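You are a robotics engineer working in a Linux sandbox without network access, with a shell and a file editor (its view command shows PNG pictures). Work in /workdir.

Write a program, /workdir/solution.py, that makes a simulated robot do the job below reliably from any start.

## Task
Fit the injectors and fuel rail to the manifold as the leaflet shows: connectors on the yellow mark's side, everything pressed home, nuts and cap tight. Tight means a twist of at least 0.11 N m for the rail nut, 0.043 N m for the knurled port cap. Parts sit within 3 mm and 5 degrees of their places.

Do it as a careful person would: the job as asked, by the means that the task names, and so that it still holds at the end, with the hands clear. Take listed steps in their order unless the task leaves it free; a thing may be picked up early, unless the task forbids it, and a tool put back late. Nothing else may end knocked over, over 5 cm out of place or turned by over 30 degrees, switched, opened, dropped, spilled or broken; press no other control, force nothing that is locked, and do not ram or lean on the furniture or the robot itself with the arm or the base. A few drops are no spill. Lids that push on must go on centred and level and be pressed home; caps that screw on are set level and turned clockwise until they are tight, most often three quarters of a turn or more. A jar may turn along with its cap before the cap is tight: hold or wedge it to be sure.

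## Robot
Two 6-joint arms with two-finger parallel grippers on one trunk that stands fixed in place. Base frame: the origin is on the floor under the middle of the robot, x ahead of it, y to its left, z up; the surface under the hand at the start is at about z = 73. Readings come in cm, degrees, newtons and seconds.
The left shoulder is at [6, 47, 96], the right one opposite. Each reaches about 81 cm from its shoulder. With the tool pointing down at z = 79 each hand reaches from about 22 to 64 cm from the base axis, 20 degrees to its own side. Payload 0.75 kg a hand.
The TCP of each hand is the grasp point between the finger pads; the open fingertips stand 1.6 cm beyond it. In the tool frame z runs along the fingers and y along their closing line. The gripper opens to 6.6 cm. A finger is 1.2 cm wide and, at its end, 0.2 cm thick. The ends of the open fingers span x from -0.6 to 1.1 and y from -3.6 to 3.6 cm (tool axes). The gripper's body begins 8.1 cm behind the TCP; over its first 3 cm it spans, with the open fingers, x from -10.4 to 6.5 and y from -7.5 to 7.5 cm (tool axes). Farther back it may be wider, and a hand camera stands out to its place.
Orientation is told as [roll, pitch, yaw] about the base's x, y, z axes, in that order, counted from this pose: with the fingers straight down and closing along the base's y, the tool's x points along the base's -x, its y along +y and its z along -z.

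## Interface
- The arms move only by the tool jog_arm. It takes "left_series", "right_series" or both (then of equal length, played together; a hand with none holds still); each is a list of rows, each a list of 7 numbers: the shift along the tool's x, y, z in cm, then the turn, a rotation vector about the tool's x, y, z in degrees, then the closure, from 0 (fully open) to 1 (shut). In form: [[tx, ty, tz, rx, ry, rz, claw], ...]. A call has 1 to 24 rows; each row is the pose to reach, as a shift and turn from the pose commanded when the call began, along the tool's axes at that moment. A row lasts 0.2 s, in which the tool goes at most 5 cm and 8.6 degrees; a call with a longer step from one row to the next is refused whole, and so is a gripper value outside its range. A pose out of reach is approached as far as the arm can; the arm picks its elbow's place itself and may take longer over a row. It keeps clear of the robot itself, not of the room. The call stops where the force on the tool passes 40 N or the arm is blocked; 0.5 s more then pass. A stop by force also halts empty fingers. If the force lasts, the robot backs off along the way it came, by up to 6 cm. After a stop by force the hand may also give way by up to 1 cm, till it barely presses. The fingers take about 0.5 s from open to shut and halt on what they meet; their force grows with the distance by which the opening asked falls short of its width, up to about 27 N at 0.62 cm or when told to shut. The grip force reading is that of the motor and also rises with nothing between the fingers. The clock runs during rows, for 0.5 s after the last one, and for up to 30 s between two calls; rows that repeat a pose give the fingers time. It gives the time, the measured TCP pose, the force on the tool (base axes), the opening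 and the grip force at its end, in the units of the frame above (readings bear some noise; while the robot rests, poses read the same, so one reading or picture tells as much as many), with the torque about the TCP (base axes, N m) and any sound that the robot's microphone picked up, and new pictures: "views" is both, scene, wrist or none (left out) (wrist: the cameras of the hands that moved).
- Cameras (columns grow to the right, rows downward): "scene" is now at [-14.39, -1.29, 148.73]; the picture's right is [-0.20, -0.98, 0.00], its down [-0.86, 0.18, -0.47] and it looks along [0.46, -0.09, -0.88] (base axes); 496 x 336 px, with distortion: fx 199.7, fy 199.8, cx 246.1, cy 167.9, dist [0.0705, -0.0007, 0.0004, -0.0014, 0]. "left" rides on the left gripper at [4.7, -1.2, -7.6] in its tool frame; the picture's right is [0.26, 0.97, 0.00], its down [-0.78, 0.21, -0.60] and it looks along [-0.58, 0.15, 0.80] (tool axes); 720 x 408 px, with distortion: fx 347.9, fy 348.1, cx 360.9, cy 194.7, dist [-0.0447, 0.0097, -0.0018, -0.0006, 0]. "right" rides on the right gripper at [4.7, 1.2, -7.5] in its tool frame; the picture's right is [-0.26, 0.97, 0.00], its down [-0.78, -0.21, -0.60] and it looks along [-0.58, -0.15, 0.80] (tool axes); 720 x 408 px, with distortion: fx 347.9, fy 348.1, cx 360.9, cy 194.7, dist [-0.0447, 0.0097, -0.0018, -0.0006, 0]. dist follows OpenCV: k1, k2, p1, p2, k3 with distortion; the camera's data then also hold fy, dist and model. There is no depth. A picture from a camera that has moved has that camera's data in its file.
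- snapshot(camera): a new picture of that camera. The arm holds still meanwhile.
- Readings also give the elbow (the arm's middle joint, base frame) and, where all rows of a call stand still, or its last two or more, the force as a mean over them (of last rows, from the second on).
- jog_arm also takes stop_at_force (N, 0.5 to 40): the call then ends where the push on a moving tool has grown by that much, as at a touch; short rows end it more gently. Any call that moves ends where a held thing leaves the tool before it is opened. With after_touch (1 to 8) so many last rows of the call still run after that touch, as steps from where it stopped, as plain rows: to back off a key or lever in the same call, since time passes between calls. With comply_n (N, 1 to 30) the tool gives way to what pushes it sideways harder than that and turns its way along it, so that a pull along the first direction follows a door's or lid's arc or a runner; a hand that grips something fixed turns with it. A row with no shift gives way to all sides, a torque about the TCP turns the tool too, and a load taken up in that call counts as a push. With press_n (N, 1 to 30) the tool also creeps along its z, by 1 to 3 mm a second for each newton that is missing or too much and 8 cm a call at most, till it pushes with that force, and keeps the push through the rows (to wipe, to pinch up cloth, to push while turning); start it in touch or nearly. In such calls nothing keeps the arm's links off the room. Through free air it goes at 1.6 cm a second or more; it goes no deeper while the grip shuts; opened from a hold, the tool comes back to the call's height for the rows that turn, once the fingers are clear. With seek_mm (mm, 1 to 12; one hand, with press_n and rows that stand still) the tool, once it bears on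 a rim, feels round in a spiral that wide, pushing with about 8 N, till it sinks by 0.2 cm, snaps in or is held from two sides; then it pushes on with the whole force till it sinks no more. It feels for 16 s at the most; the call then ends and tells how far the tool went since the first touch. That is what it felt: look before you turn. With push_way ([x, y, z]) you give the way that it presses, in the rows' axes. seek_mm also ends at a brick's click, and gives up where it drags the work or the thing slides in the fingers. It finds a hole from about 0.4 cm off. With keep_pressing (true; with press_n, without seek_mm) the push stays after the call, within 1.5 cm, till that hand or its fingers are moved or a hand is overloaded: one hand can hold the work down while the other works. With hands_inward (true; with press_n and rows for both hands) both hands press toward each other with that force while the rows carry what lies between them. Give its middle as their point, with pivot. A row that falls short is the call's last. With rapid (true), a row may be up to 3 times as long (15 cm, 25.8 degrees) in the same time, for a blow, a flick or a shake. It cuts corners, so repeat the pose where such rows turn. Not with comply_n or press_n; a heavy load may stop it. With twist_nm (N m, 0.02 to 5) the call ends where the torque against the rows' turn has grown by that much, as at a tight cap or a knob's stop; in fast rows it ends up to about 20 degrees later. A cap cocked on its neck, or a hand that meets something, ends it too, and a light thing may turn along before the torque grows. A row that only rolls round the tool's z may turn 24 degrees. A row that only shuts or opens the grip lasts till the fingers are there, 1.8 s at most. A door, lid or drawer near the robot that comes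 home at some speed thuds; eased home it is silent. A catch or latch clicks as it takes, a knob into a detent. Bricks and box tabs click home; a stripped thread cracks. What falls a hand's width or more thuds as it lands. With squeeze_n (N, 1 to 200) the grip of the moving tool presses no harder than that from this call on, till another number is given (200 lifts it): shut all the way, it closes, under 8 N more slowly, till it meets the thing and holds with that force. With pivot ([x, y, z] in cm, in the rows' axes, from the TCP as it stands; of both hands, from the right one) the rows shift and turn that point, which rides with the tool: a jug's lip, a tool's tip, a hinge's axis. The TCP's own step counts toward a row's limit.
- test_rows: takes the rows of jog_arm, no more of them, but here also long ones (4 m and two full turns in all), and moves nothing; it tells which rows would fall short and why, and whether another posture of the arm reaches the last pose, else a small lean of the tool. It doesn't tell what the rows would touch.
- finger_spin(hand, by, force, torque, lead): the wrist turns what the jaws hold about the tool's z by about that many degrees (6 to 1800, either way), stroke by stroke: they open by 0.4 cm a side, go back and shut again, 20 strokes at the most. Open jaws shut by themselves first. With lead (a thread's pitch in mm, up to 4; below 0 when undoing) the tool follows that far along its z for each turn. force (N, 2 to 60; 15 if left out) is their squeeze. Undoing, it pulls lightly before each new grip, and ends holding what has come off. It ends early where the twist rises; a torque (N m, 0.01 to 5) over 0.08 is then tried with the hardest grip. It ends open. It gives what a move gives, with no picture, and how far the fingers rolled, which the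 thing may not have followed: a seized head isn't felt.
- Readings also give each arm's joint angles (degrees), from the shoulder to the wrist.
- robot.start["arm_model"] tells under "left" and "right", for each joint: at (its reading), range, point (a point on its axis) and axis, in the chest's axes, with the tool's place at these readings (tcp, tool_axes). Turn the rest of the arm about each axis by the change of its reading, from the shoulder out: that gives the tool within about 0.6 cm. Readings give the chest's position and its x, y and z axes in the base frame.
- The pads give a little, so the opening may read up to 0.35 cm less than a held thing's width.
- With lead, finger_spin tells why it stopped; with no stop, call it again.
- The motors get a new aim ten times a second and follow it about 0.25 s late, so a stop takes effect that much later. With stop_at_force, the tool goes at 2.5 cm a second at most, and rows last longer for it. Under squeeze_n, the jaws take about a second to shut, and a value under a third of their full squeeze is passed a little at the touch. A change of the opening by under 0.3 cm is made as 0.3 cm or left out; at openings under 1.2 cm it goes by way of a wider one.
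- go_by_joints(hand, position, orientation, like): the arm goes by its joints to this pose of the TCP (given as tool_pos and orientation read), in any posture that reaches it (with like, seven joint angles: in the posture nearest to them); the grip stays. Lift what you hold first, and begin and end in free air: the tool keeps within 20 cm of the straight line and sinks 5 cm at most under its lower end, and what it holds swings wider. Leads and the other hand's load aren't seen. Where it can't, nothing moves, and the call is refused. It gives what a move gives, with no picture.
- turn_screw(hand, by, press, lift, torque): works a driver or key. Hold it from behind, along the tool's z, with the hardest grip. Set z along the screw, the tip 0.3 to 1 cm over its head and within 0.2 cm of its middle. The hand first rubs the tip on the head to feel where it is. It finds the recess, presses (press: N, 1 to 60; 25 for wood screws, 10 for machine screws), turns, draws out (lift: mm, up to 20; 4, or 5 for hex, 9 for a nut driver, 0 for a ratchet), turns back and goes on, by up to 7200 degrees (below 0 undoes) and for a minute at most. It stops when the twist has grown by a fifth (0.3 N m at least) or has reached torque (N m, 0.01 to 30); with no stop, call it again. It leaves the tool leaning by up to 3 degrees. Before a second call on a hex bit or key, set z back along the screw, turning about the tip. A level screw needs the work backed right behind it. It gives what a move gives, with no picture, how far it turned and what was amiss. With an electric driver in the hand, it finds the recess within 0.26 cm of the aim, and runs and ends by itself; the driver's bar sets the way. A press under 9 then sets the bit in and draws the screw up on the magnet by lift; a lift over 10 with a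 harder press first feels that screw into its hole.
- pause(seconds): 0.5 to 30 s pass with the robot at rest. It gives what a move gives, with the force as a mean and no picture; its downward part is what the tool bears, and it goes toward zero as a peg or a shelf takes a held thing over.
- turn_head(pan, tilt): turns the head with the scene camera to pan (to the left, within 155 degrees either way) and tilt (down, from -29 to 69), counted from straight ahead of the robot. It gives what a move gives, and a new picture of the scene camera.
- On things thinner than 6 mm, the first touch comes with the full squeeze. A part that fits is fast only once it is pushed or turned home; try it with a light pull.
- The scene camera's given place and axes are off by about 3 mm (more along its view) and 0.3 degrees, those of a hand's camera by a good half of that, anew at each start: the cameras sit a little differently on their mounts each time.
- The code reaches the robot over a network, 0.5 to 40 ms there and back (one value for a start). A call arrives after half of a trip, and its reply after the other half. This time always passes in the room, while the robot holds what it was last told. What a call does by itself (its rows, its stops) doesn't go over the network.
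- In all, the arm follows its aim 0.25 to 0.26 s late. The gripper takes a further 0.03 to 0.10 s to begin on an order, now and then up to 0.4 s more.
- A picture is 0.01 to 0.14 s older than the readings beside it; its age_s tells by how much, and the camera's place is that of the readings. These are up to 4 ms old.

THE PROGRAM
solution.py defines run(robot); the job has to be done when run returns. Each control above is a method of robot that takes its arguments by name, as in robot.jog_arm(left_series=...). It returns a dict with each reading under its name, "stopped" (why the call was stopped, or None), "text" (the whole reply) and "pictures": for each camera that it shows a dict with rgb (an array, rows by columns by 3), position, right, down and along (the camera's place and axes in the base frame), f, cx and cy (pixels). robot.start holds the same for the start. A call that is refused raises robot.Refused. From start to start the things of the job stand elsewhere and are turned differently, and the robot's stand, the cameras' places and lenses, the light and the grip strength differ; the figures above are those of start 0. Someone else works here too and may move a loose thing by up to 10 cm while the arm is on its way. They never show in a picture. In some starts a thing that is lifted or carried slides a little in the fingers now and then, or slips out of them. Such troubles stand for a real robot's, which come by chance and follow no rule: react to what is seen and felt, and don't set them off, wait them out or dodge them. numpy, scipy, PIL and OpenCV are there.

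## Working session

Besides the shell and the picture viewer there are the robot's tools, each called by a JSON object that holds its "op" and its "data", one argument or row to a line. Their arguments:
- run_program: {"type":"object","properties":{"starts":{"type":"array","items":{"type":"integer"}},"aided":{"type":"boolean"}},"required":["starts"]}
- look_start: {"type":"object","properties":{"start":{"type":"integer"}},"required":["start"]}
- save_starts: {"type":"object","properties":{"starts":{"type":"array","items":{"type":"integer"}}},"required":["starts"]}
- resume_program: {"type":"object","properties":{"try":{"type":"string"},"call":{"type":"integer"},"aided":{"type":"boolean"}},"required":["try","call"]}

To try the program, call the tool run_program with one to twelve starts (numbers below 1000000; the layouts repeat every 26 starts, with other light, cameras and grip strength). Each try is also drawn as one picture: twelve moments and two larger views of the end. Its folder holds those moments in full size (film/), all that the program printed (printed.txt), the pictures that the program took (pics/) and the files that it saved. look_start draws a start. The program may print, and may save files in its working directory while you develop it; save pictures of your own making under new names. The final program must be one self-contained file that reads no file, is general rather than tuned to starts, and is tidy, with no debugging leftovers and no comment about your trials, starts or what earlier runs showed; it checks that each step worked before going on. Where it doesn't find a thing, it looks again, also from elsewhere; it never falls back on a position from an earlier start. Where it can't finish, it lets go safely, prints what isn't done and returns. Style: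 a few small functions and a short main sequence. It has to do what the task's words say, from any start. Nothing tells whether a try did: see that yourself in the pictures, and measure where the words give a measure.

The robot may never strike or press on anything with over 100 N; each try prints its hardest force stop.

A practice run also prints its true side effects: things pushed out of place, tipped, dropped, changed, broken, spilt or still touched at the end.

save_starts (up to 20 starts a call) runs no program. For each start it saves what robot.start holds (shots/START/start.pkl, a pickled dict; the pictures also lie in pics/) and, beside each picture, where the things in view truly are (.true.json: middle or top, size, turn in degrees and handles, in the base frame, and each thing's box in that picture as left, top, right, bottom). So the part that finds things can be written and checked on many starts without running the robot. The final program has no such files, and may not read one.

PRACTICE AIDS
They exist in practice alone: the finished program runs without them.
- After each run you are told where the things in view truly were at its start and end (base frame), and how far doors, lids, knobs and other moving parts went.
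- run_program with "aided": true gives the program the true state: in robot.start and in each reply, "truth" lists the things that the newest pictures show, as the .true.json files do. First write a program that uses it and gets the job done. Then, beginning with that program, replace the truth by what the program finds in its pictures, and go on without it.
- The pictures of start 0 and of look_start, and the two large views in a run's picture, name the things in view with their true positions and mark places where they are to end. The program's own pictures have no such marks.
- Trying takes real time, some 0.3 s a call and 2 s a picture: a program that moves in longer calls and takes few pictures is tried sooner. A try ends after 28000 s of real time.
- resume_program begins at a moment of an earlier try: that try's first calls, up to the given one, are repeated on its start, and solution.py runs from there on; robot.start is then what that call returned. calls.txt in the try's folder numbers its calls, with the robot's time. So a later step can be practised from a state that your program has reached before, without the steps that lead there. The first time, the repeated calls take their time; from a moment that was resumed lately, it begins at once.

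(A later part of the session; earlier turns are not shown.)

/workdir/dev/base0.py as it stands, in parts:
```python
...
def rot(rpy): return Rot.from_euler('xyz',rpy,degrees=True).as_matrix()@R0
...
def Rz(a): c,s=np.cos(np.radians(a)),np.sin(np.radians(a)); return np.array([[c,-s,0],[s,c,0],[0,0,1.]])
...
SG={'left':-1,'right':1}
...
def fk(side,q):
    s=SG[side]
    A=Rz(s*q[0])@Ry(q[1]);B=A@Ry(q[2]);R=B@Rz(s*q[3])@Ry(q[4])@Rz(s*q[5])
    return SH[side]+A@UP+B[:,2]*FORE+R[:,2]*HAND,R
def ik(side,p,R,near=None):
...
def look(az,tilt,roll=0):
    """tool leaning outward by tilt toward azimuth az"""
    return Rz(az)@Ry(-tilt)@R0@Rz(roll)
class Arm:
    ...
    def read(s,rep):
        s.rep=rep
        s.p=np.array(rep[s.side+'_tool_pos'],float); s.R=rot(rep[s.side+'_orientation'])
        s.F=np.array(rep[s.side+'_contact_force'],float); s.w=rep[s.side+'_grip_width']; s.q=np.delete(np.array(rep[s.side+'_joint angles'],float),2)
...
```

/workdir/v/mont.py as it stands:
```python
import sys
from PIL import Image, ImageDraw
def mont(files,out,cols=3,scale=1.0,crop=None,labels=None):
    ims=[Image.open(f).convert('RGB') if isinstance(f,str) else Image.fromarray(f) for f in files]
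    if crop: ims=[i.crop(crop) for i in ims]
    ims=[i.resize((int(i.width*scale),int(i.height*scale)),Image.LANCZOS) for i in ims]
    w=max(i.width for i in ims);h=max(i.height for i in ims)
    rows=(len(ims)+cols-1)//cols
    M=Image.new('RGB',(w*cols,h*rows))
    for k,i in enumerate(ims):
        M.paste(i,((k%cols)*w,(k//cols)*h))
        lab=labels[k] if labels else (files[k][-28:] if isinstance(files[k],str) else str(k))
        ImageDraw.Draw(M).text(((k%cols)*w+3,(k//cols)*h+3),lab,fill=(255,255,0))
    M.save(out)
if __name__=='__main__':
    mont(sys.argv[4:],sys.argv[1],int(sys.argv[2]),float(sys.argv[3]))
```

View /workdir/v/a.png

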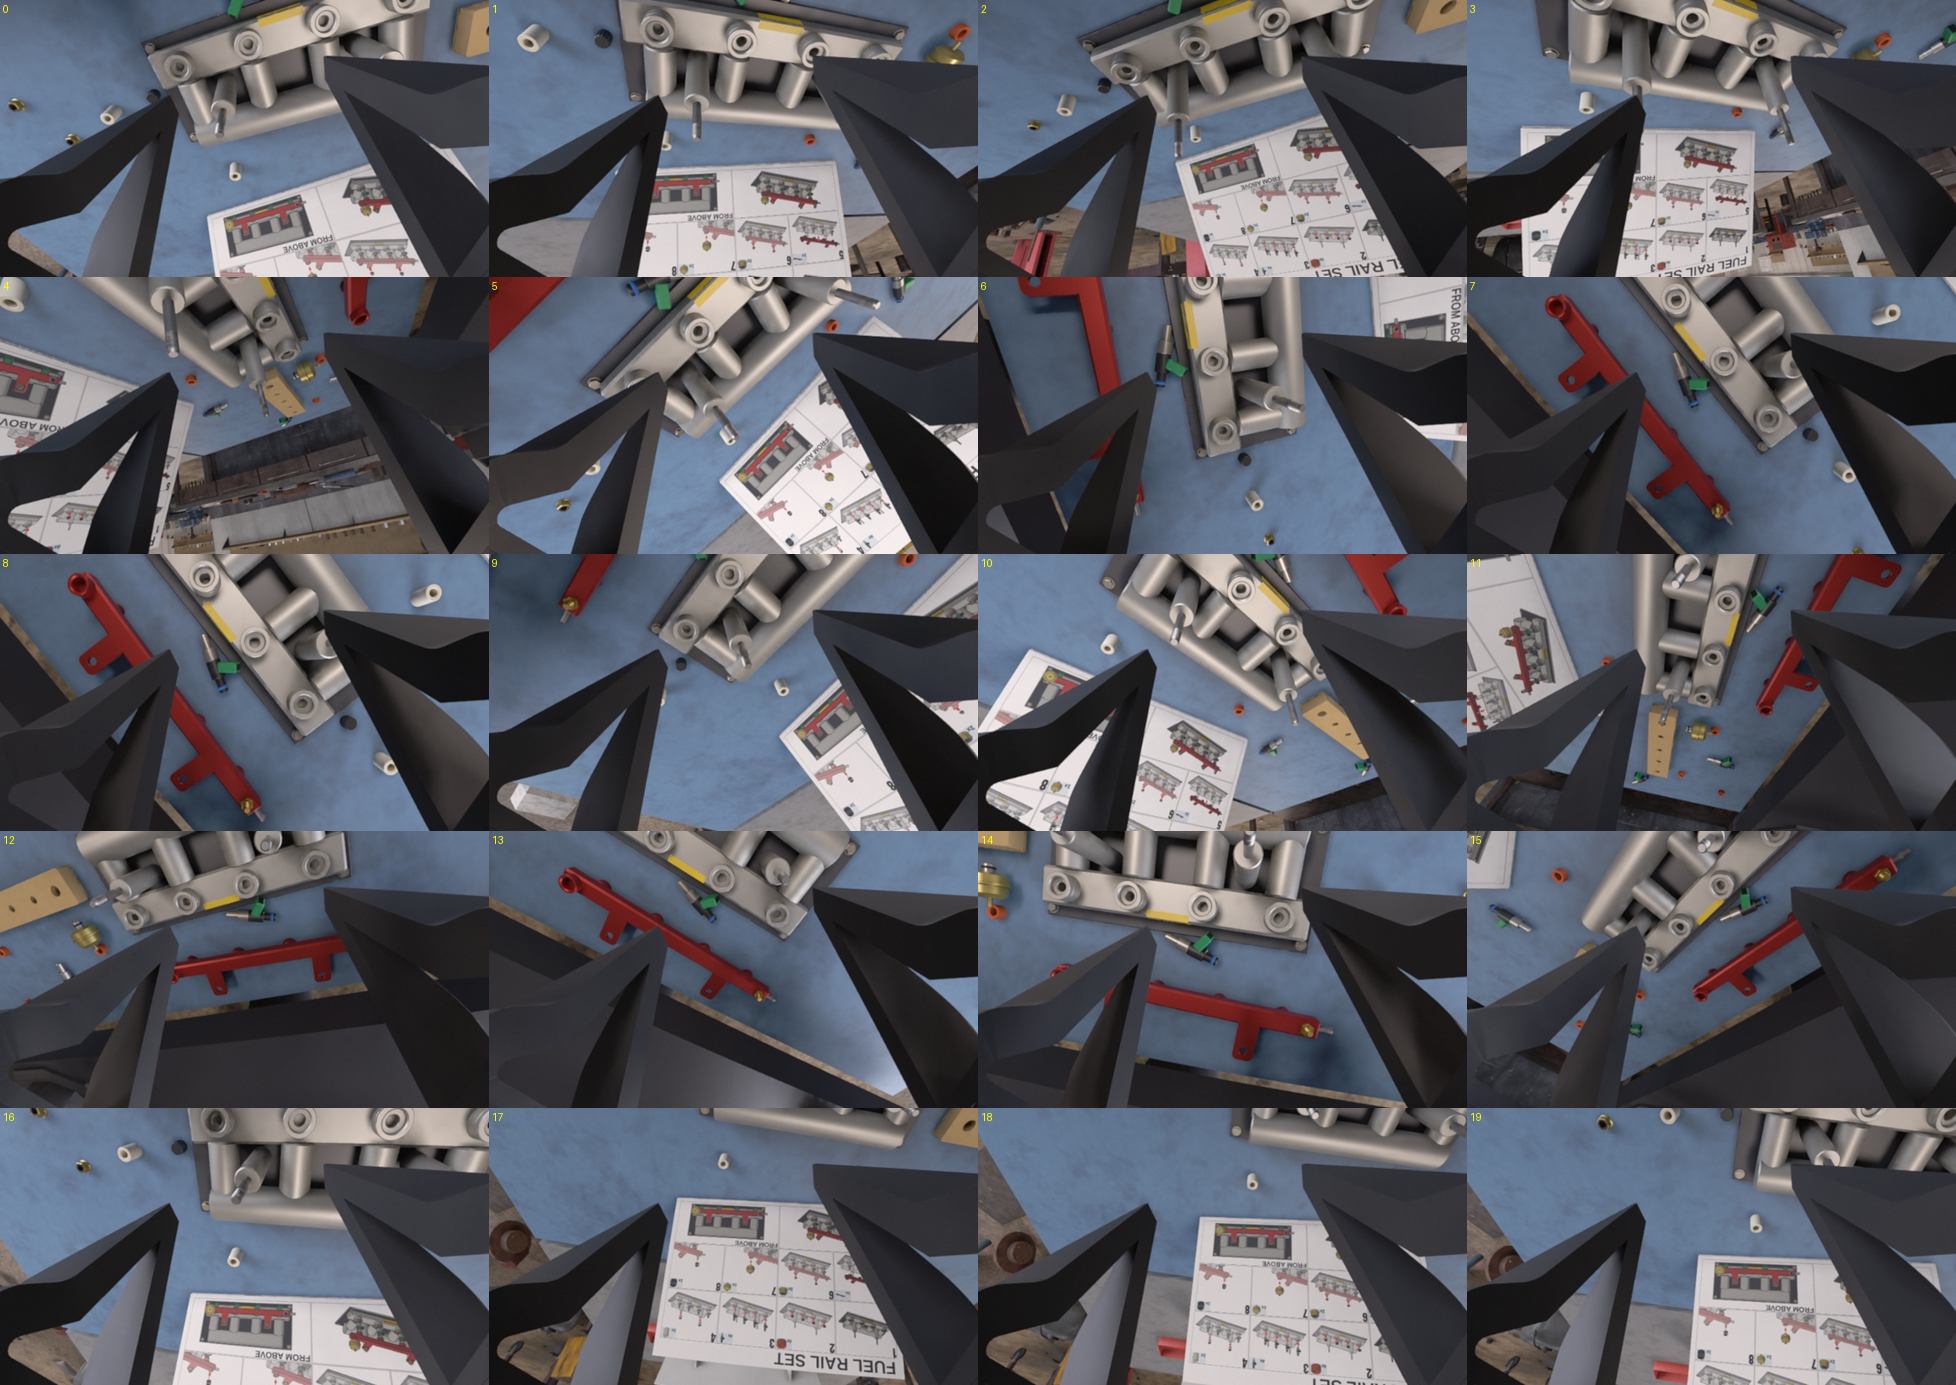

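View /workdir/v/c.png

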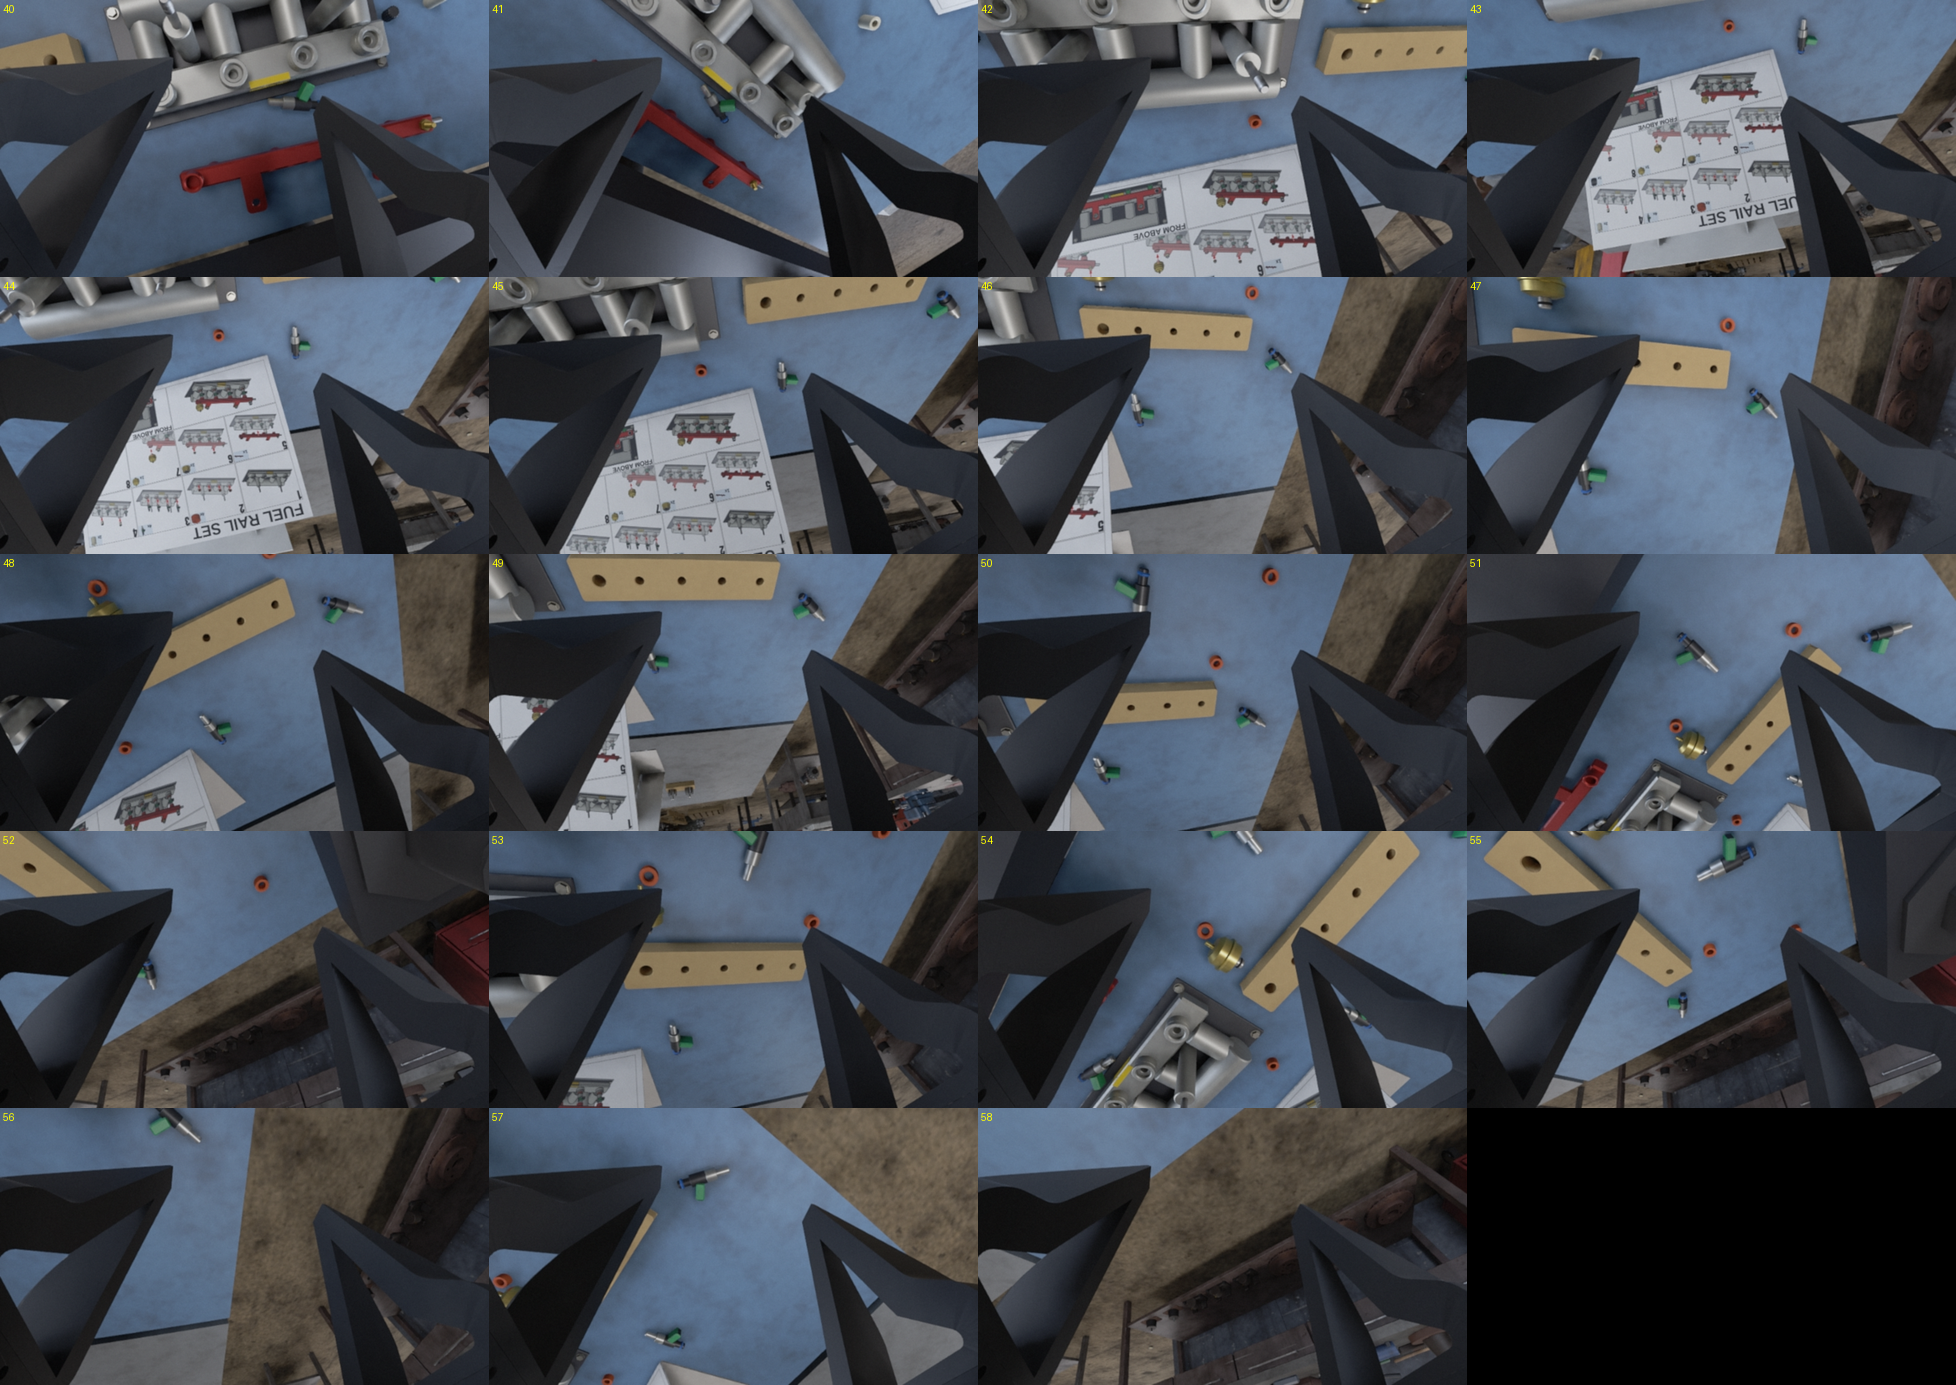

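```bash
cd /workdir; python3 -c "
import pickle,sys
sys.path.insert(0,'v')
from mont import mont
log=pickle.load(open('runs/005_start17/log.pkl','rb'))
ims=[r['pictures'][r['side']]['rgb'] for r in log]
mont([ims[i] for i in (1,14,5,8)],'v/a.png',2,1.4)
print(log[8]['truth'][:3])
"
```

```text
[{'name': 'orange injector seal', 'centre': [53.6, 12.5, 73.5], 'size': [1.9, 1.9, 1.1], 'yaw': -17.0, 'tilt': 0, 'foot_top_z': [73.0, 74.1]}, {'name': 'orange injector seal', 'centre': [24.9, 50.3, 73.5], 'size': [1.9, 1.9, 1.1], 'yaw': 141.0, 'tilt': 0, 'foot_top_z': [73.0, 74.1]}, {'name': 'orange injector seal', 'centre': [32.4, 23.7, 73.5], 'size': [1.9, 1.9, 1.1], 'yaw': 93.0, 'tilt': 0, 'foot_top_z': [73.0, 74.1]}]
```

View /workdir/v/a.png

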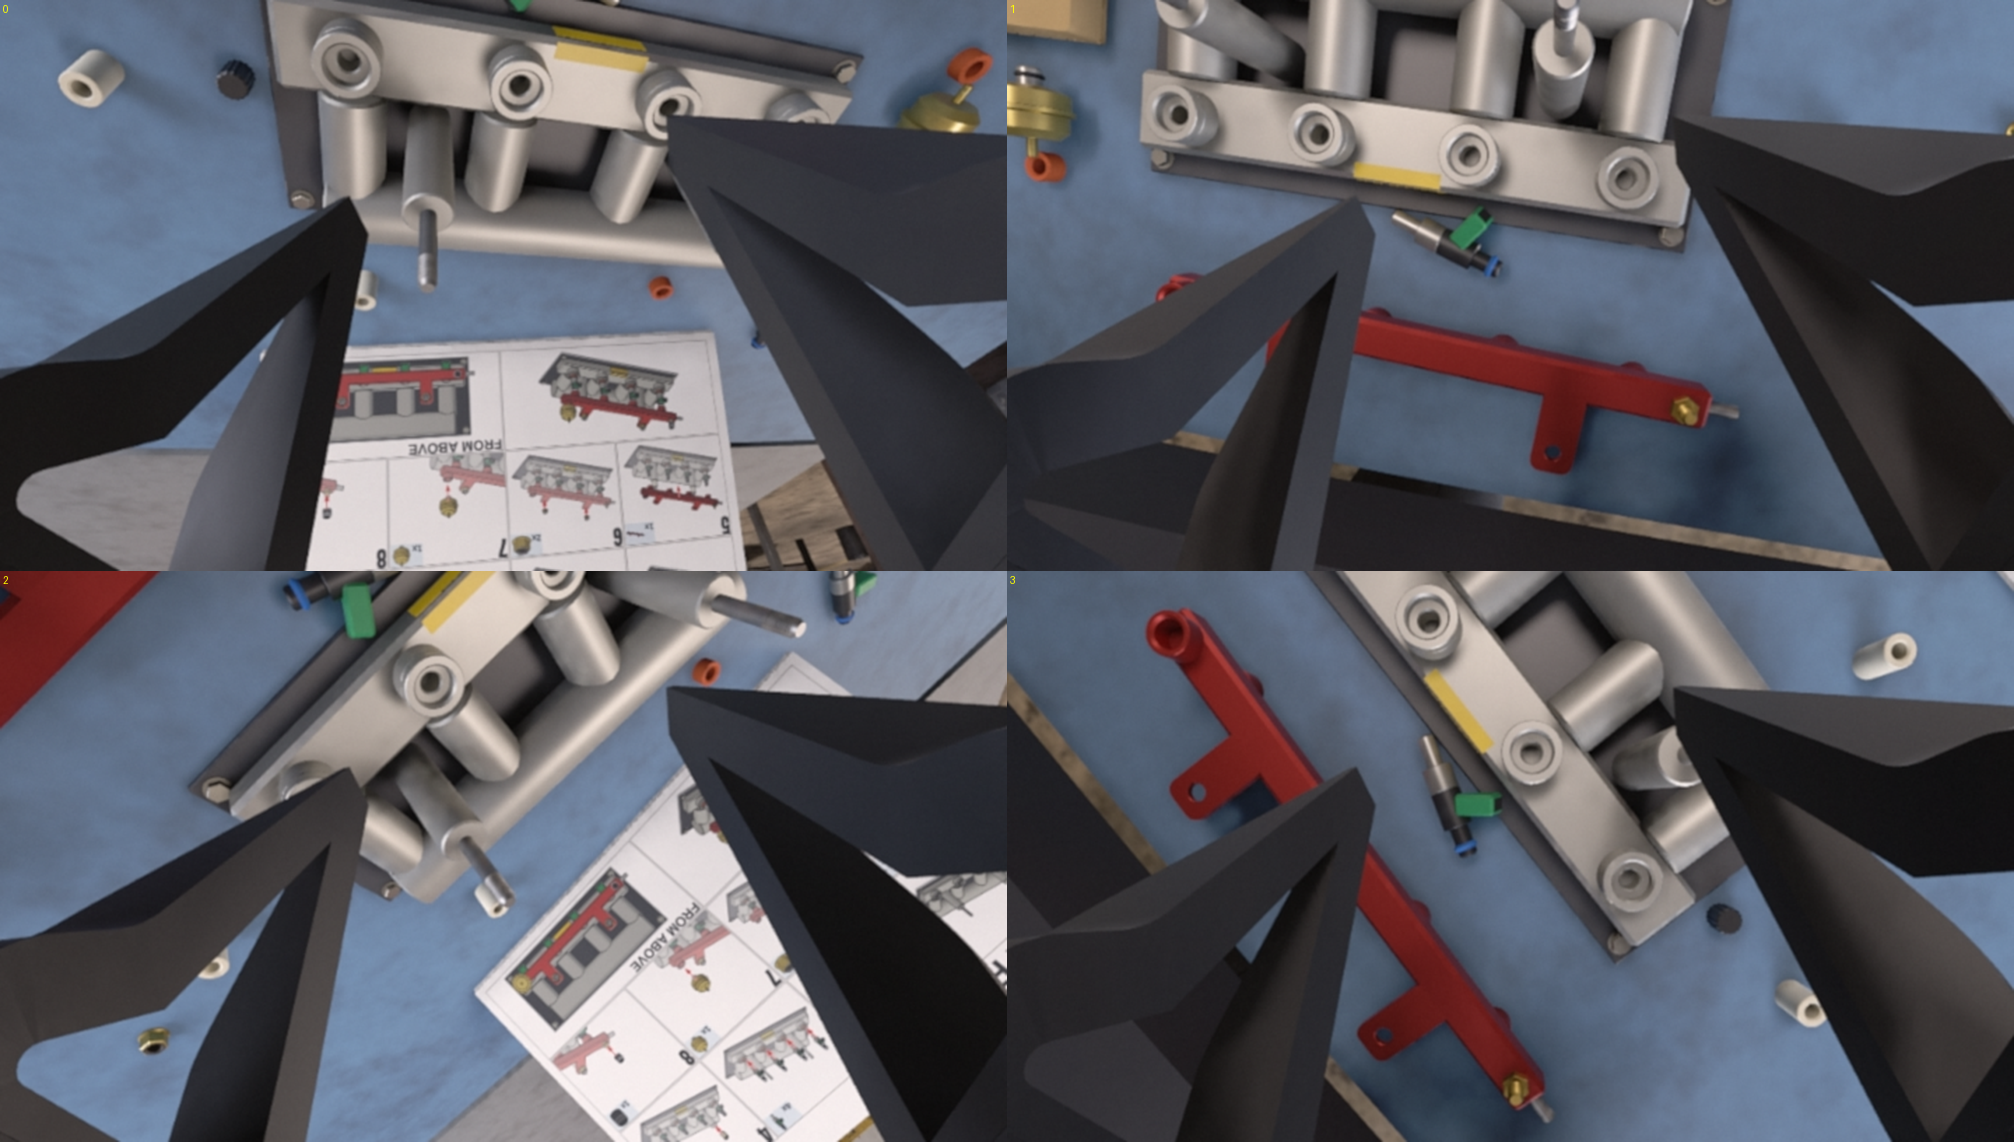

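```bash
cd /workdir; cat > dev/t2.py <<'E'
exec(open('dev/base0.py').read())
from scipy.optimize import least_squares
log=pickle.load(open('runs/005_start17/log.pkl','rb'))
def camRT(c): 
    R=np.array([c['right'],c['down'],c['along']]).T
    u,_,v=np.linalg.svd(R); return u@v,np.array(c['position'],float)
def proj(c,R,t,P):
    K=np.array([[c['f'],0,c['cx']],[0,c['fy'],c['cy']],[0,0,1]])
    Q=(np.array(P)-t)@R
    return cv2.projectPoints(Q.reshape(-1,1,3),np.zeros(3),np.zeros(3),K,np.array(c['dist'],float))[0][:,0]
for i,r in enumerate(log):
    side=r['side'];c=r['pictures'][side];R,t=camRT(c)
    P=[];U=[]
    for th in r['truth']:
        b=th.get('box')
        if b is None: continue
        if isinstance(b,dict): b=b.get(side)
        if th['name'].split()[-1] in('seal','spacer','nut','cap'):
            P.append(th['centre']);U.append([(b[0]+b[2])/2,(b[1]+b[3])/2])
    Rt=rot(r[side+'_orientation']);pt=np.array(r[side+'_tool_pos'])
    if i in(0,5,30): print('mount',(t-pt)@Rt,(Rt.T@R).round(4))
    if len(P)>=3:
        P=np.array(P);U=np.array(U)
        def f(x):
            D=Rot.from_rotvec(x[:3],degrees=True).as_matrix()
            return np.r_[(proj(c,D@R,pt+x[3:]+D@(t-pt),P)-U).ravel(),x[3:]*1.0]
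        s=least_squares(f,np.zeros(6))
        print(i,side,len(P),'raw',np.abs(f(np.zeros(6))).max().round(0),'rot',s.x[:3],'tool',s.x[:3]@Rt,'tr',s.x[3:],np.abs(s.fun).max().round(1),np.delete(r[side+'_joint angles'],2))
print([t for t in log[8]['truth'] if any('box' in k for k in t)][:2])
E
python3 dev/t2.py
```

```text
mount [ 4.67  1.28 -7.52] [[-0.26 -0.78 -0.58]
 [ 0.97 -0.2  -0.15]
 [ 0.   -0.6   0.8 ]]
mount [ 4.69  1.28 -7.49] [[-0.26 -0.78 -0.58]
 [ 0.97 -0.2  -0.15]
 [ 0.   -0.6   0.8 ]]
mount [ 4.76 -1.2  -7.51] [[ 0.26 -0.78 -0.58]
 [ 0.97  0.21  0.15]
 [-0.   -0.6   0.8 ]]
[]
```

```bash
cd /workdir; cat > dev/t2.py <<'E'
exec(open('dev/base0.py').read())
from scipy.optimize import least_squares
def camRT(c): 
    R=np.array([c['right'],c['down'],c['along']]).T
    u,_,v=np.linalg.svd(R); return u@v,np.array(c['position'],float)
def proj(c,R,t,P):
    K=np.array([[c['f'],0,c['cx']],[0,c['fy'],c['cy']],[0,0,1]])
    Q=(np.array(P)-t)@R
    return cv2.projectPoints(Q.reshape(-1,1,3),np.zeros(3),np.zeros(3),K,np.array(c['dist'],float))[0][:,0]
for side in ['left','right']:
  for i in range(26):
    r=pickle.load(open(f'shots/{i}/start.pkl','rb'))
    c=r['pictures'][side];R,t=camRT(c)
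    P=[];U=[]
    for th in json.load(open(f'shots/{i}/pics/000_{side}.true.json'))['things']:
        b=th.get('box')
        if b is None: continue
        if th['name'].split()[-1] in('seal','spacer','nut','cap') and min(b[:2])>2 and b[2]<716 and b[3]<404 and .6<(b[2]-b[0])/(b[3]-b[1])<1.6:
            P.append(th['centre']);U.append([(b[0]+b[2])/2,(b[1]+b[3])/2])
    Rt=rot(r[side+'_orientation']);pt=np.array(r[side+'_tool_pos'])
    if len(P)>=3:
        P=np.array(P);U=np.array(U)
        def f(x):
            D=Rot.from_rotvec(x[:3],degrees=True).as_matrix()
            return np.r_[(proj(c,D@R,pt+x[3:]+D@(t-pt),P)-U).ravel(),x[3:]*1.0]
        s=least_squares(f,np.zeros(6))
        print(i,side,len(P),'raw',np.abs(f(np.zeros(6))).max().round(0),'rot',s.x[:3],'tr',s.x[3:],np.abs(s.fun).max().round(1),np.delete(r[side+'_joint angles'],2),c['cx'],c['dist'][0])
E
python3 dev/t2.py
```

```text
0 left 6 raw 7.0 rot [-0.22 -0.42 -1.07] tr [-0.32  0.19  0.01] 0.8 [50.3  6.8 81.   0.1 93.1 50.1] 360.9 -0.0447
2 left 3 raw 16.0 rot [-1.6   2.52 -1.11] tr [0.05 0.62 0.06] 0.6 [51.7 15.6 80.6  0.  84.7 51.5] 360.9 -0.0447
5 left 4 raw 18.0 rot [2.3  1.08 1.89] tr [0.22 0.32 0.  ] 0.3 [50.3  7.3 76.6 -0.1 97.  50.1] 360.9 -0.0447
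6 left 4 raw 49.0 rot [-5.    6.42  2.48] tr [-0.5  -0.23  0.35] 0.5 [60.2 13.2 69.7  0.1 98.2 59.9] 360.9 -0.0447
7 left 3 raw 5.0 rot [ 1.04 -0.87 -0.25] tr [-0.25 -0.32 -0.2 ] 0.4 [55.3 32.  54.9  0.1 94.2 54.9] 360.9 -0.0447
8 left 3 raw 14.0 rot [ 2.79  0.41 -2.01] tr [-0.08  0.09 -0.4 ] 0.6 [56.6 38.8 43.2  0.  99.2 56.2] 360.9 -0.0447
9 left 4 raw 6.0 rot [ 2.19 -0.45 -2.33] tr [ 0.15 -0.01 -0.14] 0.4 [60.2 12.9 72.   0.  96.1 59.9] 360.9 -0.0447
12 left 3 raw 17.0 rot [-3.51 -0.34  0.68] tr [-0.63 -0.17  0.13] 0.6 [56.  35.2 49.4 -0.1 96.4 55.6] 360.9 -0.0447
14 left 4 raw 24.0 rot [ 2.05 -4.24 -0.02] tr [ 0.06 -0.51 -0.13] 0.5 [49.7  3.8 82.1  0.1 95.  49.6] 360.9 -0.0447
15 left 3 raw 16.0 rot [ 0.01  2.15 -2.86] tr [ 0.31 -0.23  0.03] 0.3 [30.4 -3.1 99.8  0.  84.1 30.1] 360.9 -0.0447
16 left 4 raw 23.0 rot [ 4.08  1.03 -0.71] tr [-0.11 -0.01  0.36] 0.7 [49.9  4.6 80.6 -0.1 95.8 49.7] 360.9 -0.0447
18 left 5 raw 17.0 rot [-0.9   2.8   1.54] tr [-0.08 -0.06 -0.05] 0.5 [ 50.1   7.4  73.    0.1 100.6  49.9] 360.9 -0.0447
21 left 4 raw 11.0 rot [ 0.22 -2.24  1.08] tr [ 0.04 -0.27 -0.36] 0.5 [49.4  1.2 80.6 -0.1 99.  49.2] 360.9 -0.0447
22 left 4 raw 14.0 rot [-2.57  1.59 -0.25] tr [-0.18  0.09  0.  ] 0.2 [52.1 17.2 72.3  0.2 91.7 51.9] 360.9 -0.0447
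23 left 3 raw 7.0 rot [-2.02  0.32  3.61] tr [ 0.03 -0.14 -0.06] 0.3 [30.3 -4.7 90.6  0.  95.  30.2] 360.9 -0.0447
25 left 3 raw 24.0 rot [-1.95 -0.75 -3.67] tr [-0.38 -0.38  0.15] 0.4 [53.  21.5 64.3  0.  95.2 52.7] 360.9 -0.0447
0 right 3 raw 14.0 rot [ 1.91  1.8  -1.69] tr [ 0.05  0.03 -0.15] 0.1 [53.6 24.4 60.8  0.  95.7 53.2] 360.9 -0.0447
1 right 5 raw 17.0 rot [ 0.77 -0.95  3.46] tr [-1.49  0.43  0.21] 1.5 [ 56.   37.4  41.1   0.  102.6  55.8] 360.9 -0.0447
2 right 5 raw 17.0 rot [-1.35 -1.74  0.38] tr [0.5  0.36 0.  ] 0.6 [52.  16.3 72.4  0.1 92.1 51.7] 360.9 -0.0447
3 right 6 raw 7.0 rot [-0.39  1.05  1.38] tr [ 0.26 -0.43  0.29] 0.8 [ 49.3  -0.2  80.4   0.  100.7  49.1] 360.9 -0.0447
5 right 5 raw 16.0 rot [-1.56 -0.93 -0.72] tr [ 0.1   0.12 -0.25] 0.4 [ 61.   19.8  60.8   0.  100.4  60.7] 360.9 -0.0447
6 right 3 raw 4.0 rot [ 0.14 -0.98 -2.2 ] tr [ 0.31 -0.05 -0.14] 0.6 [50.4  7.8 74.2  0.  98.9 50.1] 360.9 -0.0447
7 right 4 raw 17.0 rot [2.21 1.55 1.19] tr [0.32 0.58 0.31] 0.6 [39.7  3.4 87.6  0.  90.  39.6] 360.9 -0.0447
8 right 3 raw 28.0 rot [-2.65  0.91 -4.43] tr [ 0.34 -0.28 -0.07] 0.5 [ 37.8  -3.6  82.2   0.1 102.2  37.7] 360.9 -0.0447
9 right 3 raw 11.0 rot [-1.1   2.66 -0.8 ] tr [ 0.3  -0.3  -0.18] 0.3 [60.  10.7 72.   0.  98.3 59.7] 360.9 -0.0447
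10 right 4 raw 29.0 rot [1.03 5.09 0.58] tr [ 0.46 -0.08  0.34] 0.5 [60.6 16.5 68.7  0.1 95.8 60.3] 360.9 -0.0447
11 right 5 raw 6.0 rot [-0.59  0.34  0.38] tr [ 0.03 -0.27  0.34] 1.1 [ 49.6   2.5  76.2   0.  102.1  49.4] 360.9 -0.0447
12 right 5 raw 18.0 rot [ 1.99 -0.02  3.98] tr [-0.59 -0.21  0.3 ] 0.6 [ 23.3  -4.9  83.   -0.1 102.6  23.2] 360.9 -0.0447
13 right 5 raw 19.0 rot [-0.18  2.34  2.48] tr [-0.22 -0.32 -0.24] 0.8 [59.8  8.2 77.4 -0.1 95.3 59.7] 360.9 -0.0447
16 right 3 raw 22.0 rot [-1.84  1.63 -0.04] tr [-0.18 -0.27  0.34] 0.3 [55.1 31.2 56.2  0.  93.6 54.8] 360.9 -0.0447
17 right 5 raw 27.0 rot [ 0.77  3.72 -2.18] tr [ 0.02 -0.3  -0.06] 0.6 [55.6 33.4 52.4 -0.1 95.2 55.3] 360.9 -0.0447
18 right 6 raw 46.0 rot [ 3.93  1.56 -0.19] tr [-0.21  0.77  0.28] 1.5 [52.9 21.  63.9  0.  96.2 52.6] 360.9 -0.0447
19 right 5 raw 20.0 rot [-1.53 -2.54  2.33] tr [0.06 0.74 0.08] 2.0 [52.4 18.4 72.6  0.1 90.1 52.1] 360.9 -0.0447
20 right 4 raw 6.0 rot [-0.62 -1.06  0.52] tr [-0.07  0.79  0.08] 0.8 [39.2  1.1 89.1  0.  90.7 39. ] 360.9 -0.0447
21 right 5 raw 19.0 rot [ 0.6   1.62 -3.42] tr [-0.29 -0.09  0.26] 0.3 [53.8 25.3 58.8  0.  97.1 53.4] 360.9 -0.0447
22 right 5 raw 9.0 rot [-0.96 -1.86 -1.01] tr [-0.31  0.25  0.27] 0.6 [51.4 12.8 75.8  0.  92.3 51. ] 360.9 -0.0447
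23 right 3 raw 18.0 rot [4.19 2.   0.44] tr [ 0.12 -0.47 -0.2 ] 0.6 [ 55.9  35.9  43.8   0.  101.5  55.5] 360.9 -0.0447
24 right 6 raw 22.0 rot [-0.53  1.87  6.44] tr [-0.06 -0.13 -0.23] 0.7 [49.5  1.6 83.   0.  96.3 49.7] 360.9 -0.0447
25 right 5 raw 22.0 rot [ 1.98  3.34 -0.76] tr [-0.13 -0.08  0.24] 0.3 [ 49.9   4.9  72.7  -0.1 103.2  49.7] 360.9 -0.0447
```

```bash
cd /workdir; cat > dev/t3.py <<'E'
exec(open('dev/base0.py').read())
from scipy.optimize import least_squares
log=pickle.load(open('runs/005_start17/log.pkl','rb'))
def camRT(c): 
    R=np.array([c['right'],c['down'],c['along']]).T
    u,_,v=np.linalg.svd(R); return u@v,np.array(c['position'],float)
def proj(c,R,t,P):
    K=np.array([[c['f'],0,c['cx']],[0,c['fy'],c['cy']],[0,0,1]])
    Q=(np.array(P,float)-t)@R
    return cv2.projectPoints(Q.reshape(-1,1,3),np.zeros(3),np.zeros(3),K,np.array(c['dist'],float))[0][:,0]
obs={1:((0,0),dict(p4=(346,59),p3=(520,84),p2=(668,103),sr=(429,287),br=(301,198),fl=(845,71),cap=(237,84),sp1=(83,87),se1=(971,68),se2=(661,290))),
14:((1008,0),dict(p1=(1176,112),p2=(1318,131),p3=(1468,155),p4=(1628,179),fl=(1161,158),fr=(1671,237),se1=(1041,166))),
5:((0,571),dict(p3=(428,683),sr=(506,903),sl=(798,629),fr=(216,791),br=(388,892),se2=(707,672))),
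8:((1008,571),dict(p2=(1427,621),p3=(1530,755),p4=(1630,883),fr=(1617,944),cap=(1726,921),sp1=(1808,1011),sp2=(1901,649)))}
def pts(x):
    X,Y,yaw,pitch,zp,sx,sy,zs,fx,bx,by,zb=x
    d=dict(p1=(0,1.5*pitch,zp),p2=(0,.5*pitch,zp),p3=(0,-.5*pitch,zp),p4=(0,-1.5*pitch,zp),sl=(sx,sy,zs),sr=(sx,-sy,zs),fl=(fx,by,zb),fr=(fx,-by,zb),br=(bx,-by,zb))
    d={k:Rz(yaw)@v+[X,Y,73] for k,v in d.items()}
    d.update(cap=(39.7,-18.1,74.5),sp1=(40.2,-24.7,75.5),sp2=(55,-11.7,75.5),se1=(32.4,23.7,74.1),se2=(53.6,12.5,74.1))
    return d
def f(x):
    D=pts(x[:12]);out=[]
    for k,(i,(o,ob)) in enumerate(obs.items()):
        r=log[i];c=r['pictures']['right'];R,t=camRT(c);pt=np.array(r['right_tool_pos'])
        e=x[12+6*k:18+6*k];M=Rot.from_rotvec(e[:3],degrees=True).as_matrix()
        U=(np.array(list(ob.values()))-o)/1.4
        out+=[(proj(c,M@R,pt+e[3:]+M@(t-pt),[D[n] for n in ob])-U).ravel(),e[3:]*2]
    return np.concatenate(out)
s=least_squares(f,np.r_[36,0,0,7,4,4,7,13,-2,10,13,1,np.zeros(24)])
print(s.x[:12],np.abs(s.fun).max())
for k,i in enumerate(obs):
    e=s.x[12+6*k:18+6*k];print(i,e,e[:3]@rot(log[i]['right_orientation']))
E
python3 dev/t3.py
```

```text
[36.61 -0.01 -0.1   8.17  3.67  4.11  8.11 13.62 -2.56 10.67 15.6   0.85] 2.815054552332176
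1 [ 1.93  3.83 -3.58  0.12 -1.    0.42] [-2.59  2.4   4.33]
14 [ 2.05  3.54 -4.39  0.16 -1.41 -0.19] [ 0.63 -2.72  5.31]
5 [ 1.47  3.79 -4.42  0.35 -1.05  0.32] [0.95 1.66 5.7 ]
8 [ 0.71  5.41 -4.31  0.96 -0.78  0.17] [ 2.52 -2.2   6.1 ]
```

```bash
cd /workdir; cat >> dev/base0.py <<'E'
    def goq(s,q1,claw=None,hold=0,step=4.5,astep=8.0,**kw):
        claw=s.claw if claw is None else claw
        q0=ik(s.side,s.cp,s.cR,s.q)
        ts=np.linspace(0,1,201);P=[fk(s.side,q0+(q1-q0)*t) for t in ts]
        cost=[max(np.linalg.norm(b[0]-a[0])/step,np.degrees(Rot.from_matrix(a[1].T@b[1]).magnitude())/astep) for a,b in zip(P,P[1:])]
        cum=np.r_[0,np.cumsum(cost)];n=max(1,int(np.ceil(cum[-1])))
        W=[fk(s.side,q0+(q1-q0)*t) for t in np.interp(np.arange(1,n+1)/n*cum[-1],cum,ts)]
        W+=[W[-1]]*hold
        while W:
            part,W=W[:24],W[24:]
            rows=[[*map(float,s.cR.T@(p-s.cp)),*map(float,Rot.from_matrix(s.cR.T@R).as_rotvec(degrees=True)),claw] for p,R in part]
            k2=dict(kw)
            if W: k2.pop('views',None)
            rep=s.r.jog_arm(**{s.side+'_series':rows},**k2)
            s.cp,s.cR=part[-1];s.claw=claw;s.read(rep)
            for l in rep['text'].split('\n'):
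                if not l.startswith(('left_','right_','chest','head','clock','truth')) and 'joints allow' not in l: print('   !',l)
            if rep['stopped']: break
        rep['side']=s.side;rep['cmd']=(s.cp.copy(),s.cR.copy());rep['qc']=q1.copy();rep['q0']=q0
        return rep
    def go(s,p,R=None,**kw):
        R=s.cR if R is None else R
        q=ik(s.side,p,R)
        if q is None or q[2]<22 or abs(q[5])>172 or abs(q[3])>172 or q[4]>124 or q[1]>69:
            print('unreachable',s.side,p,q); return None
        return s.goq(q,**kw)
E
cat dev/base0.py > solution.py; cat >> solution.py <<'E'
def run(robot):
    L=Arm(robot,'left');Rr=Arm(robot,'right')
    log=[]
    rng=np.random.default_rng(0)
    M=np.array([36.6,0,0.])
    def shot(a,p,R,claw=None,**kw):
        rep=a.go(p,R,claw=claw,views='wrist',**kw)
        if rep is None: return
        log.append(rep); return rep
    def aim(a,target,dist,az,tilt,roll,claw=None):
        R=look(az,tilt,roll)
        cam=np.array([4.7,1.2*SG[a.side],-7.5]); ray=np.array([-0.45,-0.12*SG[a.side],0.885])
        p=np.array(target)-R@(cam+ray*dist)
        if p[2]<76.5: print('low');return
        return shot(a,p,R,claw)
    for a,o in ((Rr,L),(L,Rr)):
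        s=SG[a.side]
        o.go([25,38*s,105],rot([0,0,0]))
        a.go([34,-15*s,102],rot([0,0,0]))
        # small steps: friction
        for k in range(40):
            q=ik(a.side,a.cp,a.cR)
            sc=[0.1,0.3,1,3][k%4]
            q2=q+rng.normal(size=6)*sc+(np.array([48,15,80,0,85,48])-q)*(0.5 if k%4==3 else 0)
            log.append(a.goq(q2,hold=k%2*2))
        for d,az,tilt,roll,dy in [(28,0,0,0,0),(26,0,0,0,-8),(26,30,15,0,-4),(28,0,25,0,0),(28,45,30,0,0),(28,80,30,0,0),(28,45,30,60,0),(28,45,30,120,0),(28,45,30,150,0),(26,45,45,150,0),(26,45,10,150,-5),(26,45,20,90,-5),(26,45,20,0,-5),(26,45,20,-60,-5),(26,45,20,-120,-5),(26,45,20,-160,-5),(26,20,40,-160,-5),(26,45,20,-90,-5),(24,0,0,0,-8),(26,100,20,0,-8),(26,-30,20,0,-8),(26,0,-20,0,-8)]:
            aim(a,M+[2,dy*s,77],d,az*s,tilt,roll*s)
        a.go([30,-25*s,100],rot([0,0,0]))
        for cl in (0.2,0.4,0.6,0.7,0.8,0.9,1.0,0): shot(a,[25,-33*s,90],rot([0,15,0]),cl,hold=4)
        if a is Rr:
            for az,tilt,roll,d in [(0,0,0,26),(60,35,0,22),(0,30,0,20),(60,20,100,22),(60,20,150,22),(60,20,90,22),(0,0,0,18)]:
                aim(a,[23.5,-11,76],d,az,tilt,roll)
            a.go([30,-25*s,100],rot([0,0,0]))
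            for tg in ([42.4,-33.7,73.5],[40.2,-24.7,74.2],[39.7,-18.1,74]):
                for az,t in ((0,0),(60,0),(40,25)):
                    aim(a,tg,15,az,t,0)
        else:
            for az,tilt,roll,d in [(0,0,0,26),(-60,35,0,22),(0,30,0,20),(-60,20,-100,22),(-60,20,-150,22),(0,0,0,18)]:
                aim(a,[23.5,5,76],d,az,tilt,roll)
            a.go([30,-25*s,100],rot([0,0,0]))
            for az,tilt,roll,d in [(0,0,0,26),(0,-20,0,22),(-30,0,0,22),(0,20,0,22)]:
                aim(a,[43,32.5,75],d,az,tilt,roll)
            for tg in ([28.5,33.7,74],[35.6,23.1,75],[37,44.5,73.5]):
                for az,t in ((0,0),(-60,0),(50,0),(0,-20),(-30,25)):
                    aim(a,tg,15,az,t,0)
            a.go([30,-25*s,100],rot([0,0,0]))
    pickle.dump(log,open('log.pkl','wb'))
E
```

```text
(no output)
```

{"op": "run_program", "data": {
  "starts": [17,43],
  "aided": true
}}

```text
start 17: the program ran to its end; ended at 338 s after 193 calls; force stops 0; side effects: none; picture: runs/006_start17/film.png
truly, at the start (base frame, cm): orange injector seal middle [53.6, 12.5, 73.5], turned -17.0 degrees; orange injector seal middle [24.9, 50.3, 73.5], turned 141.0 degrees; orange injector seal middle [32.4, 23.7, 73.5], turned 93.0 degrees; orange injector seal middle [37.0, 44.5, 73.5], turned -155.0 degrees; rail spacer middle [55.0, -11.7, 74.2], turned -96.0 degrees; rail spacer middle [40.2, -24.7, 74.2], turned 26.0 degrees; red fuel rail middle [23.5, -3.8, 75.3], turned 87.0 degrees; tested injector middle [57.4, 27.2, 73.9], turned -103.0 degrees; tested injector middle [48.8, 51.8, 73.9], turned 123.0 degrees; tested injector middle [28.5, 33.7, 73.9], turned 62.0 degrees; tested injector middle [32.5, -3.1, 74.2], turned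 162.0 degrees; rail nut middle [42.4, -33.7, 73.5], turned -7.0 degrees; rail nut middle [35.1, -37.6, 73.5], turned -28.0 degrees; pressure regulator middle [35.6, 23.1, 75.1], turned 4.0 degrees; knurled port cap middle [39.7, -18.1, 73.8], turned 140.0 degrees; drilled board middle [43.0, 32.5, 74.2], turned -90.0 degrees
truly, at the end (base frame, cm): orange injector seal middle [53.6, 12.5, 73.5], turned -17.0 degrees; orange injector seal middle [24.9, 50.3, 73.5], turned 141.0 degrees; orange injector seal middle [32.4, 23.7, 73.5], turned 93.0 degrees; orange injector seal middle [37.0, 44.5, 73.5], turned -155.0 degrees; rail spacer middle [55.0, -11.7, 74.2], turned -96.0 degrees; rail spacer middle [40.2, -24.7, 74.2], turned 26.0 degrees; red fuel rail middle [23.5, -3.8, 75.3], turned 87.0 degrees; tested injector middle [57.4, 27.2, 73.9], turned -103.0 degrees; tested injector middle [48.8, 51.8, 73.9], turned 123.0 degrees; tested injector middle [28.5, 33.7, 73.9], turned 62.0 degrees; tested injector middle [32.5, -3.1, 74.2], turned 162.0 degrees; rail nut middle [42.4, -33.7, 73.5], turned -7.0 degrees; rail nut middle [35.1, -37.6, 73.5], turned -28.0 degrees; pressure regulator middle [35.6, 23.1, 75.1], turned 4.0 degrees; knurled port cap middle [39.7, -18.1, 73.8], turned 140.0 degrees; drilled board middle [43.0, 32.5, 74.2], turned -90.0 degrees
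   ! right hand out of reach, approached as far as the arm can: row 12 (row 12: the arm would meet the robot's body; short by 1.1 cm and 2.0 degrees)
   ! left hand out of reach, approached as far as the arm can: row 11 (row 11: the arm would meet the robot's body; short by 1.4 cm and 3.0 degrees)
unreachable left [24.48 35.33 78.37] [  33.71    1.97  165.64 -172.84   12.66  176.37]

start 43: the program ran to its end; ended at 332 s after 193 calls; force stops 0; side effects: none; picture: runs/006_start43/film.png
truly, at the start (base frame, cm): orange injector seal middle [53.6, 12.5, 73.5], turned -17.0 degrees; orange injector seal middle [24.9, 50.3, 73.5], turned 141.0 degrees; orange injector seal middle [32.4, 23.7, 73.5], turned 93.0 degrees; orange injector seal middle [37.0, 44.5, 73.5], turned -155.0 degrees; rail spacer middle [55.0, -11.7, 74.2], turned -96.0 degrees; rail spacer middle [40.2, -24.7, 74.2], turned 26.0 degrees; red fuel rail middle [23.5, -3.8, 75.3], turned 87.0 degrees; tested injector middle [57.4, 27.3, 73.9], turned -103.0 degrees; tested injector middle [48.8, 51.8, 73.9], turned 123.0 degrees; tested injector middle [28.5, 33.7, 73.9], turned 62.0 degrees; tested injector middle [32.5, -3.1, 74.2], turned 162.0 degrees; rail nut middle [42.5, -33.7, 73.5], turned -7.0 degrees; rail nut middle [35.1, -37.6, 73.5], turned -28.0 degrees; pressure regulator middle [35.6, 23.1, 75.1], turned 4.0 degrees; knurled port cap middle [39.7, -18.1, 73.8], turned 140.0 degrees; drilled board middle [43.0, 32.5, 74.2], turned -90.0 degrees
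truly, at the end (base frame, cm): orange injector seal middle [53.6, 12.5, 73.5], turned -17.0 degrees; orange injector seal middle [24.9, 50.3, 73.5], turned 141.0 degrees; orange injector seal middle [32.4, 23.7, 73.5], turned 93.0 degrees; orange injector seal middle [37.0, 44.5, 73.5], turned -155.0 degrees; rail spacer middle [55.0, -11.7, 74.2], turned -96.0 degrees; rail spacer middle [40.2, -24.7, 74.2], turned 26.0 degrees; red fuel rail middle [23.5, -3.8, 75.3], turned 87.0 degrees; tested injector middle [57.4, 27.3, 73.9], turned -103.0 degrees; tested injector middle [48.8, 51.8, 73.9], turned 123.0 degrees; tested injector middle [28.5, 33.7, 73.9], turned 62.0 degrees; tested injector middle [32.5, -3.1, 74.2], turned 162.0 degrees; rail nut middle [42.5, -33.7, 73.5], turned -7.0 degrees; rail nut middle [35.1, -37.6, 73.5], turned -28.0 degrees; pressure regulator middle [35.6, 23.1, 75.1], turned 4.0 degrees; knurled port cap middle [39.7, -18.1, 73.8], turned 140.0 degrees; drilled board middle [43.0, 32.5, 74.2], turned -90.0 degrees
   ! right hand out of reach, approached as far as the arm can: row 12 (row 12: the arm would meet the robot's body; short by 1.1 cm and 2.0 degrees)
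   ! left hand out of reach, approached as far as the arm can: row 11 (row 11: the arm would meet the robot's body; short by 1.4 cm and 3.0 degrees)
unreachable left [24.48 35.33 78.37] [  33.71    1.97  165.64 -172.84   12.66  176.37]
```

```bash
cd /workdir; ls runs
```

```text
002_start1
004_start0
005_start17
006_start17
006_start43
```

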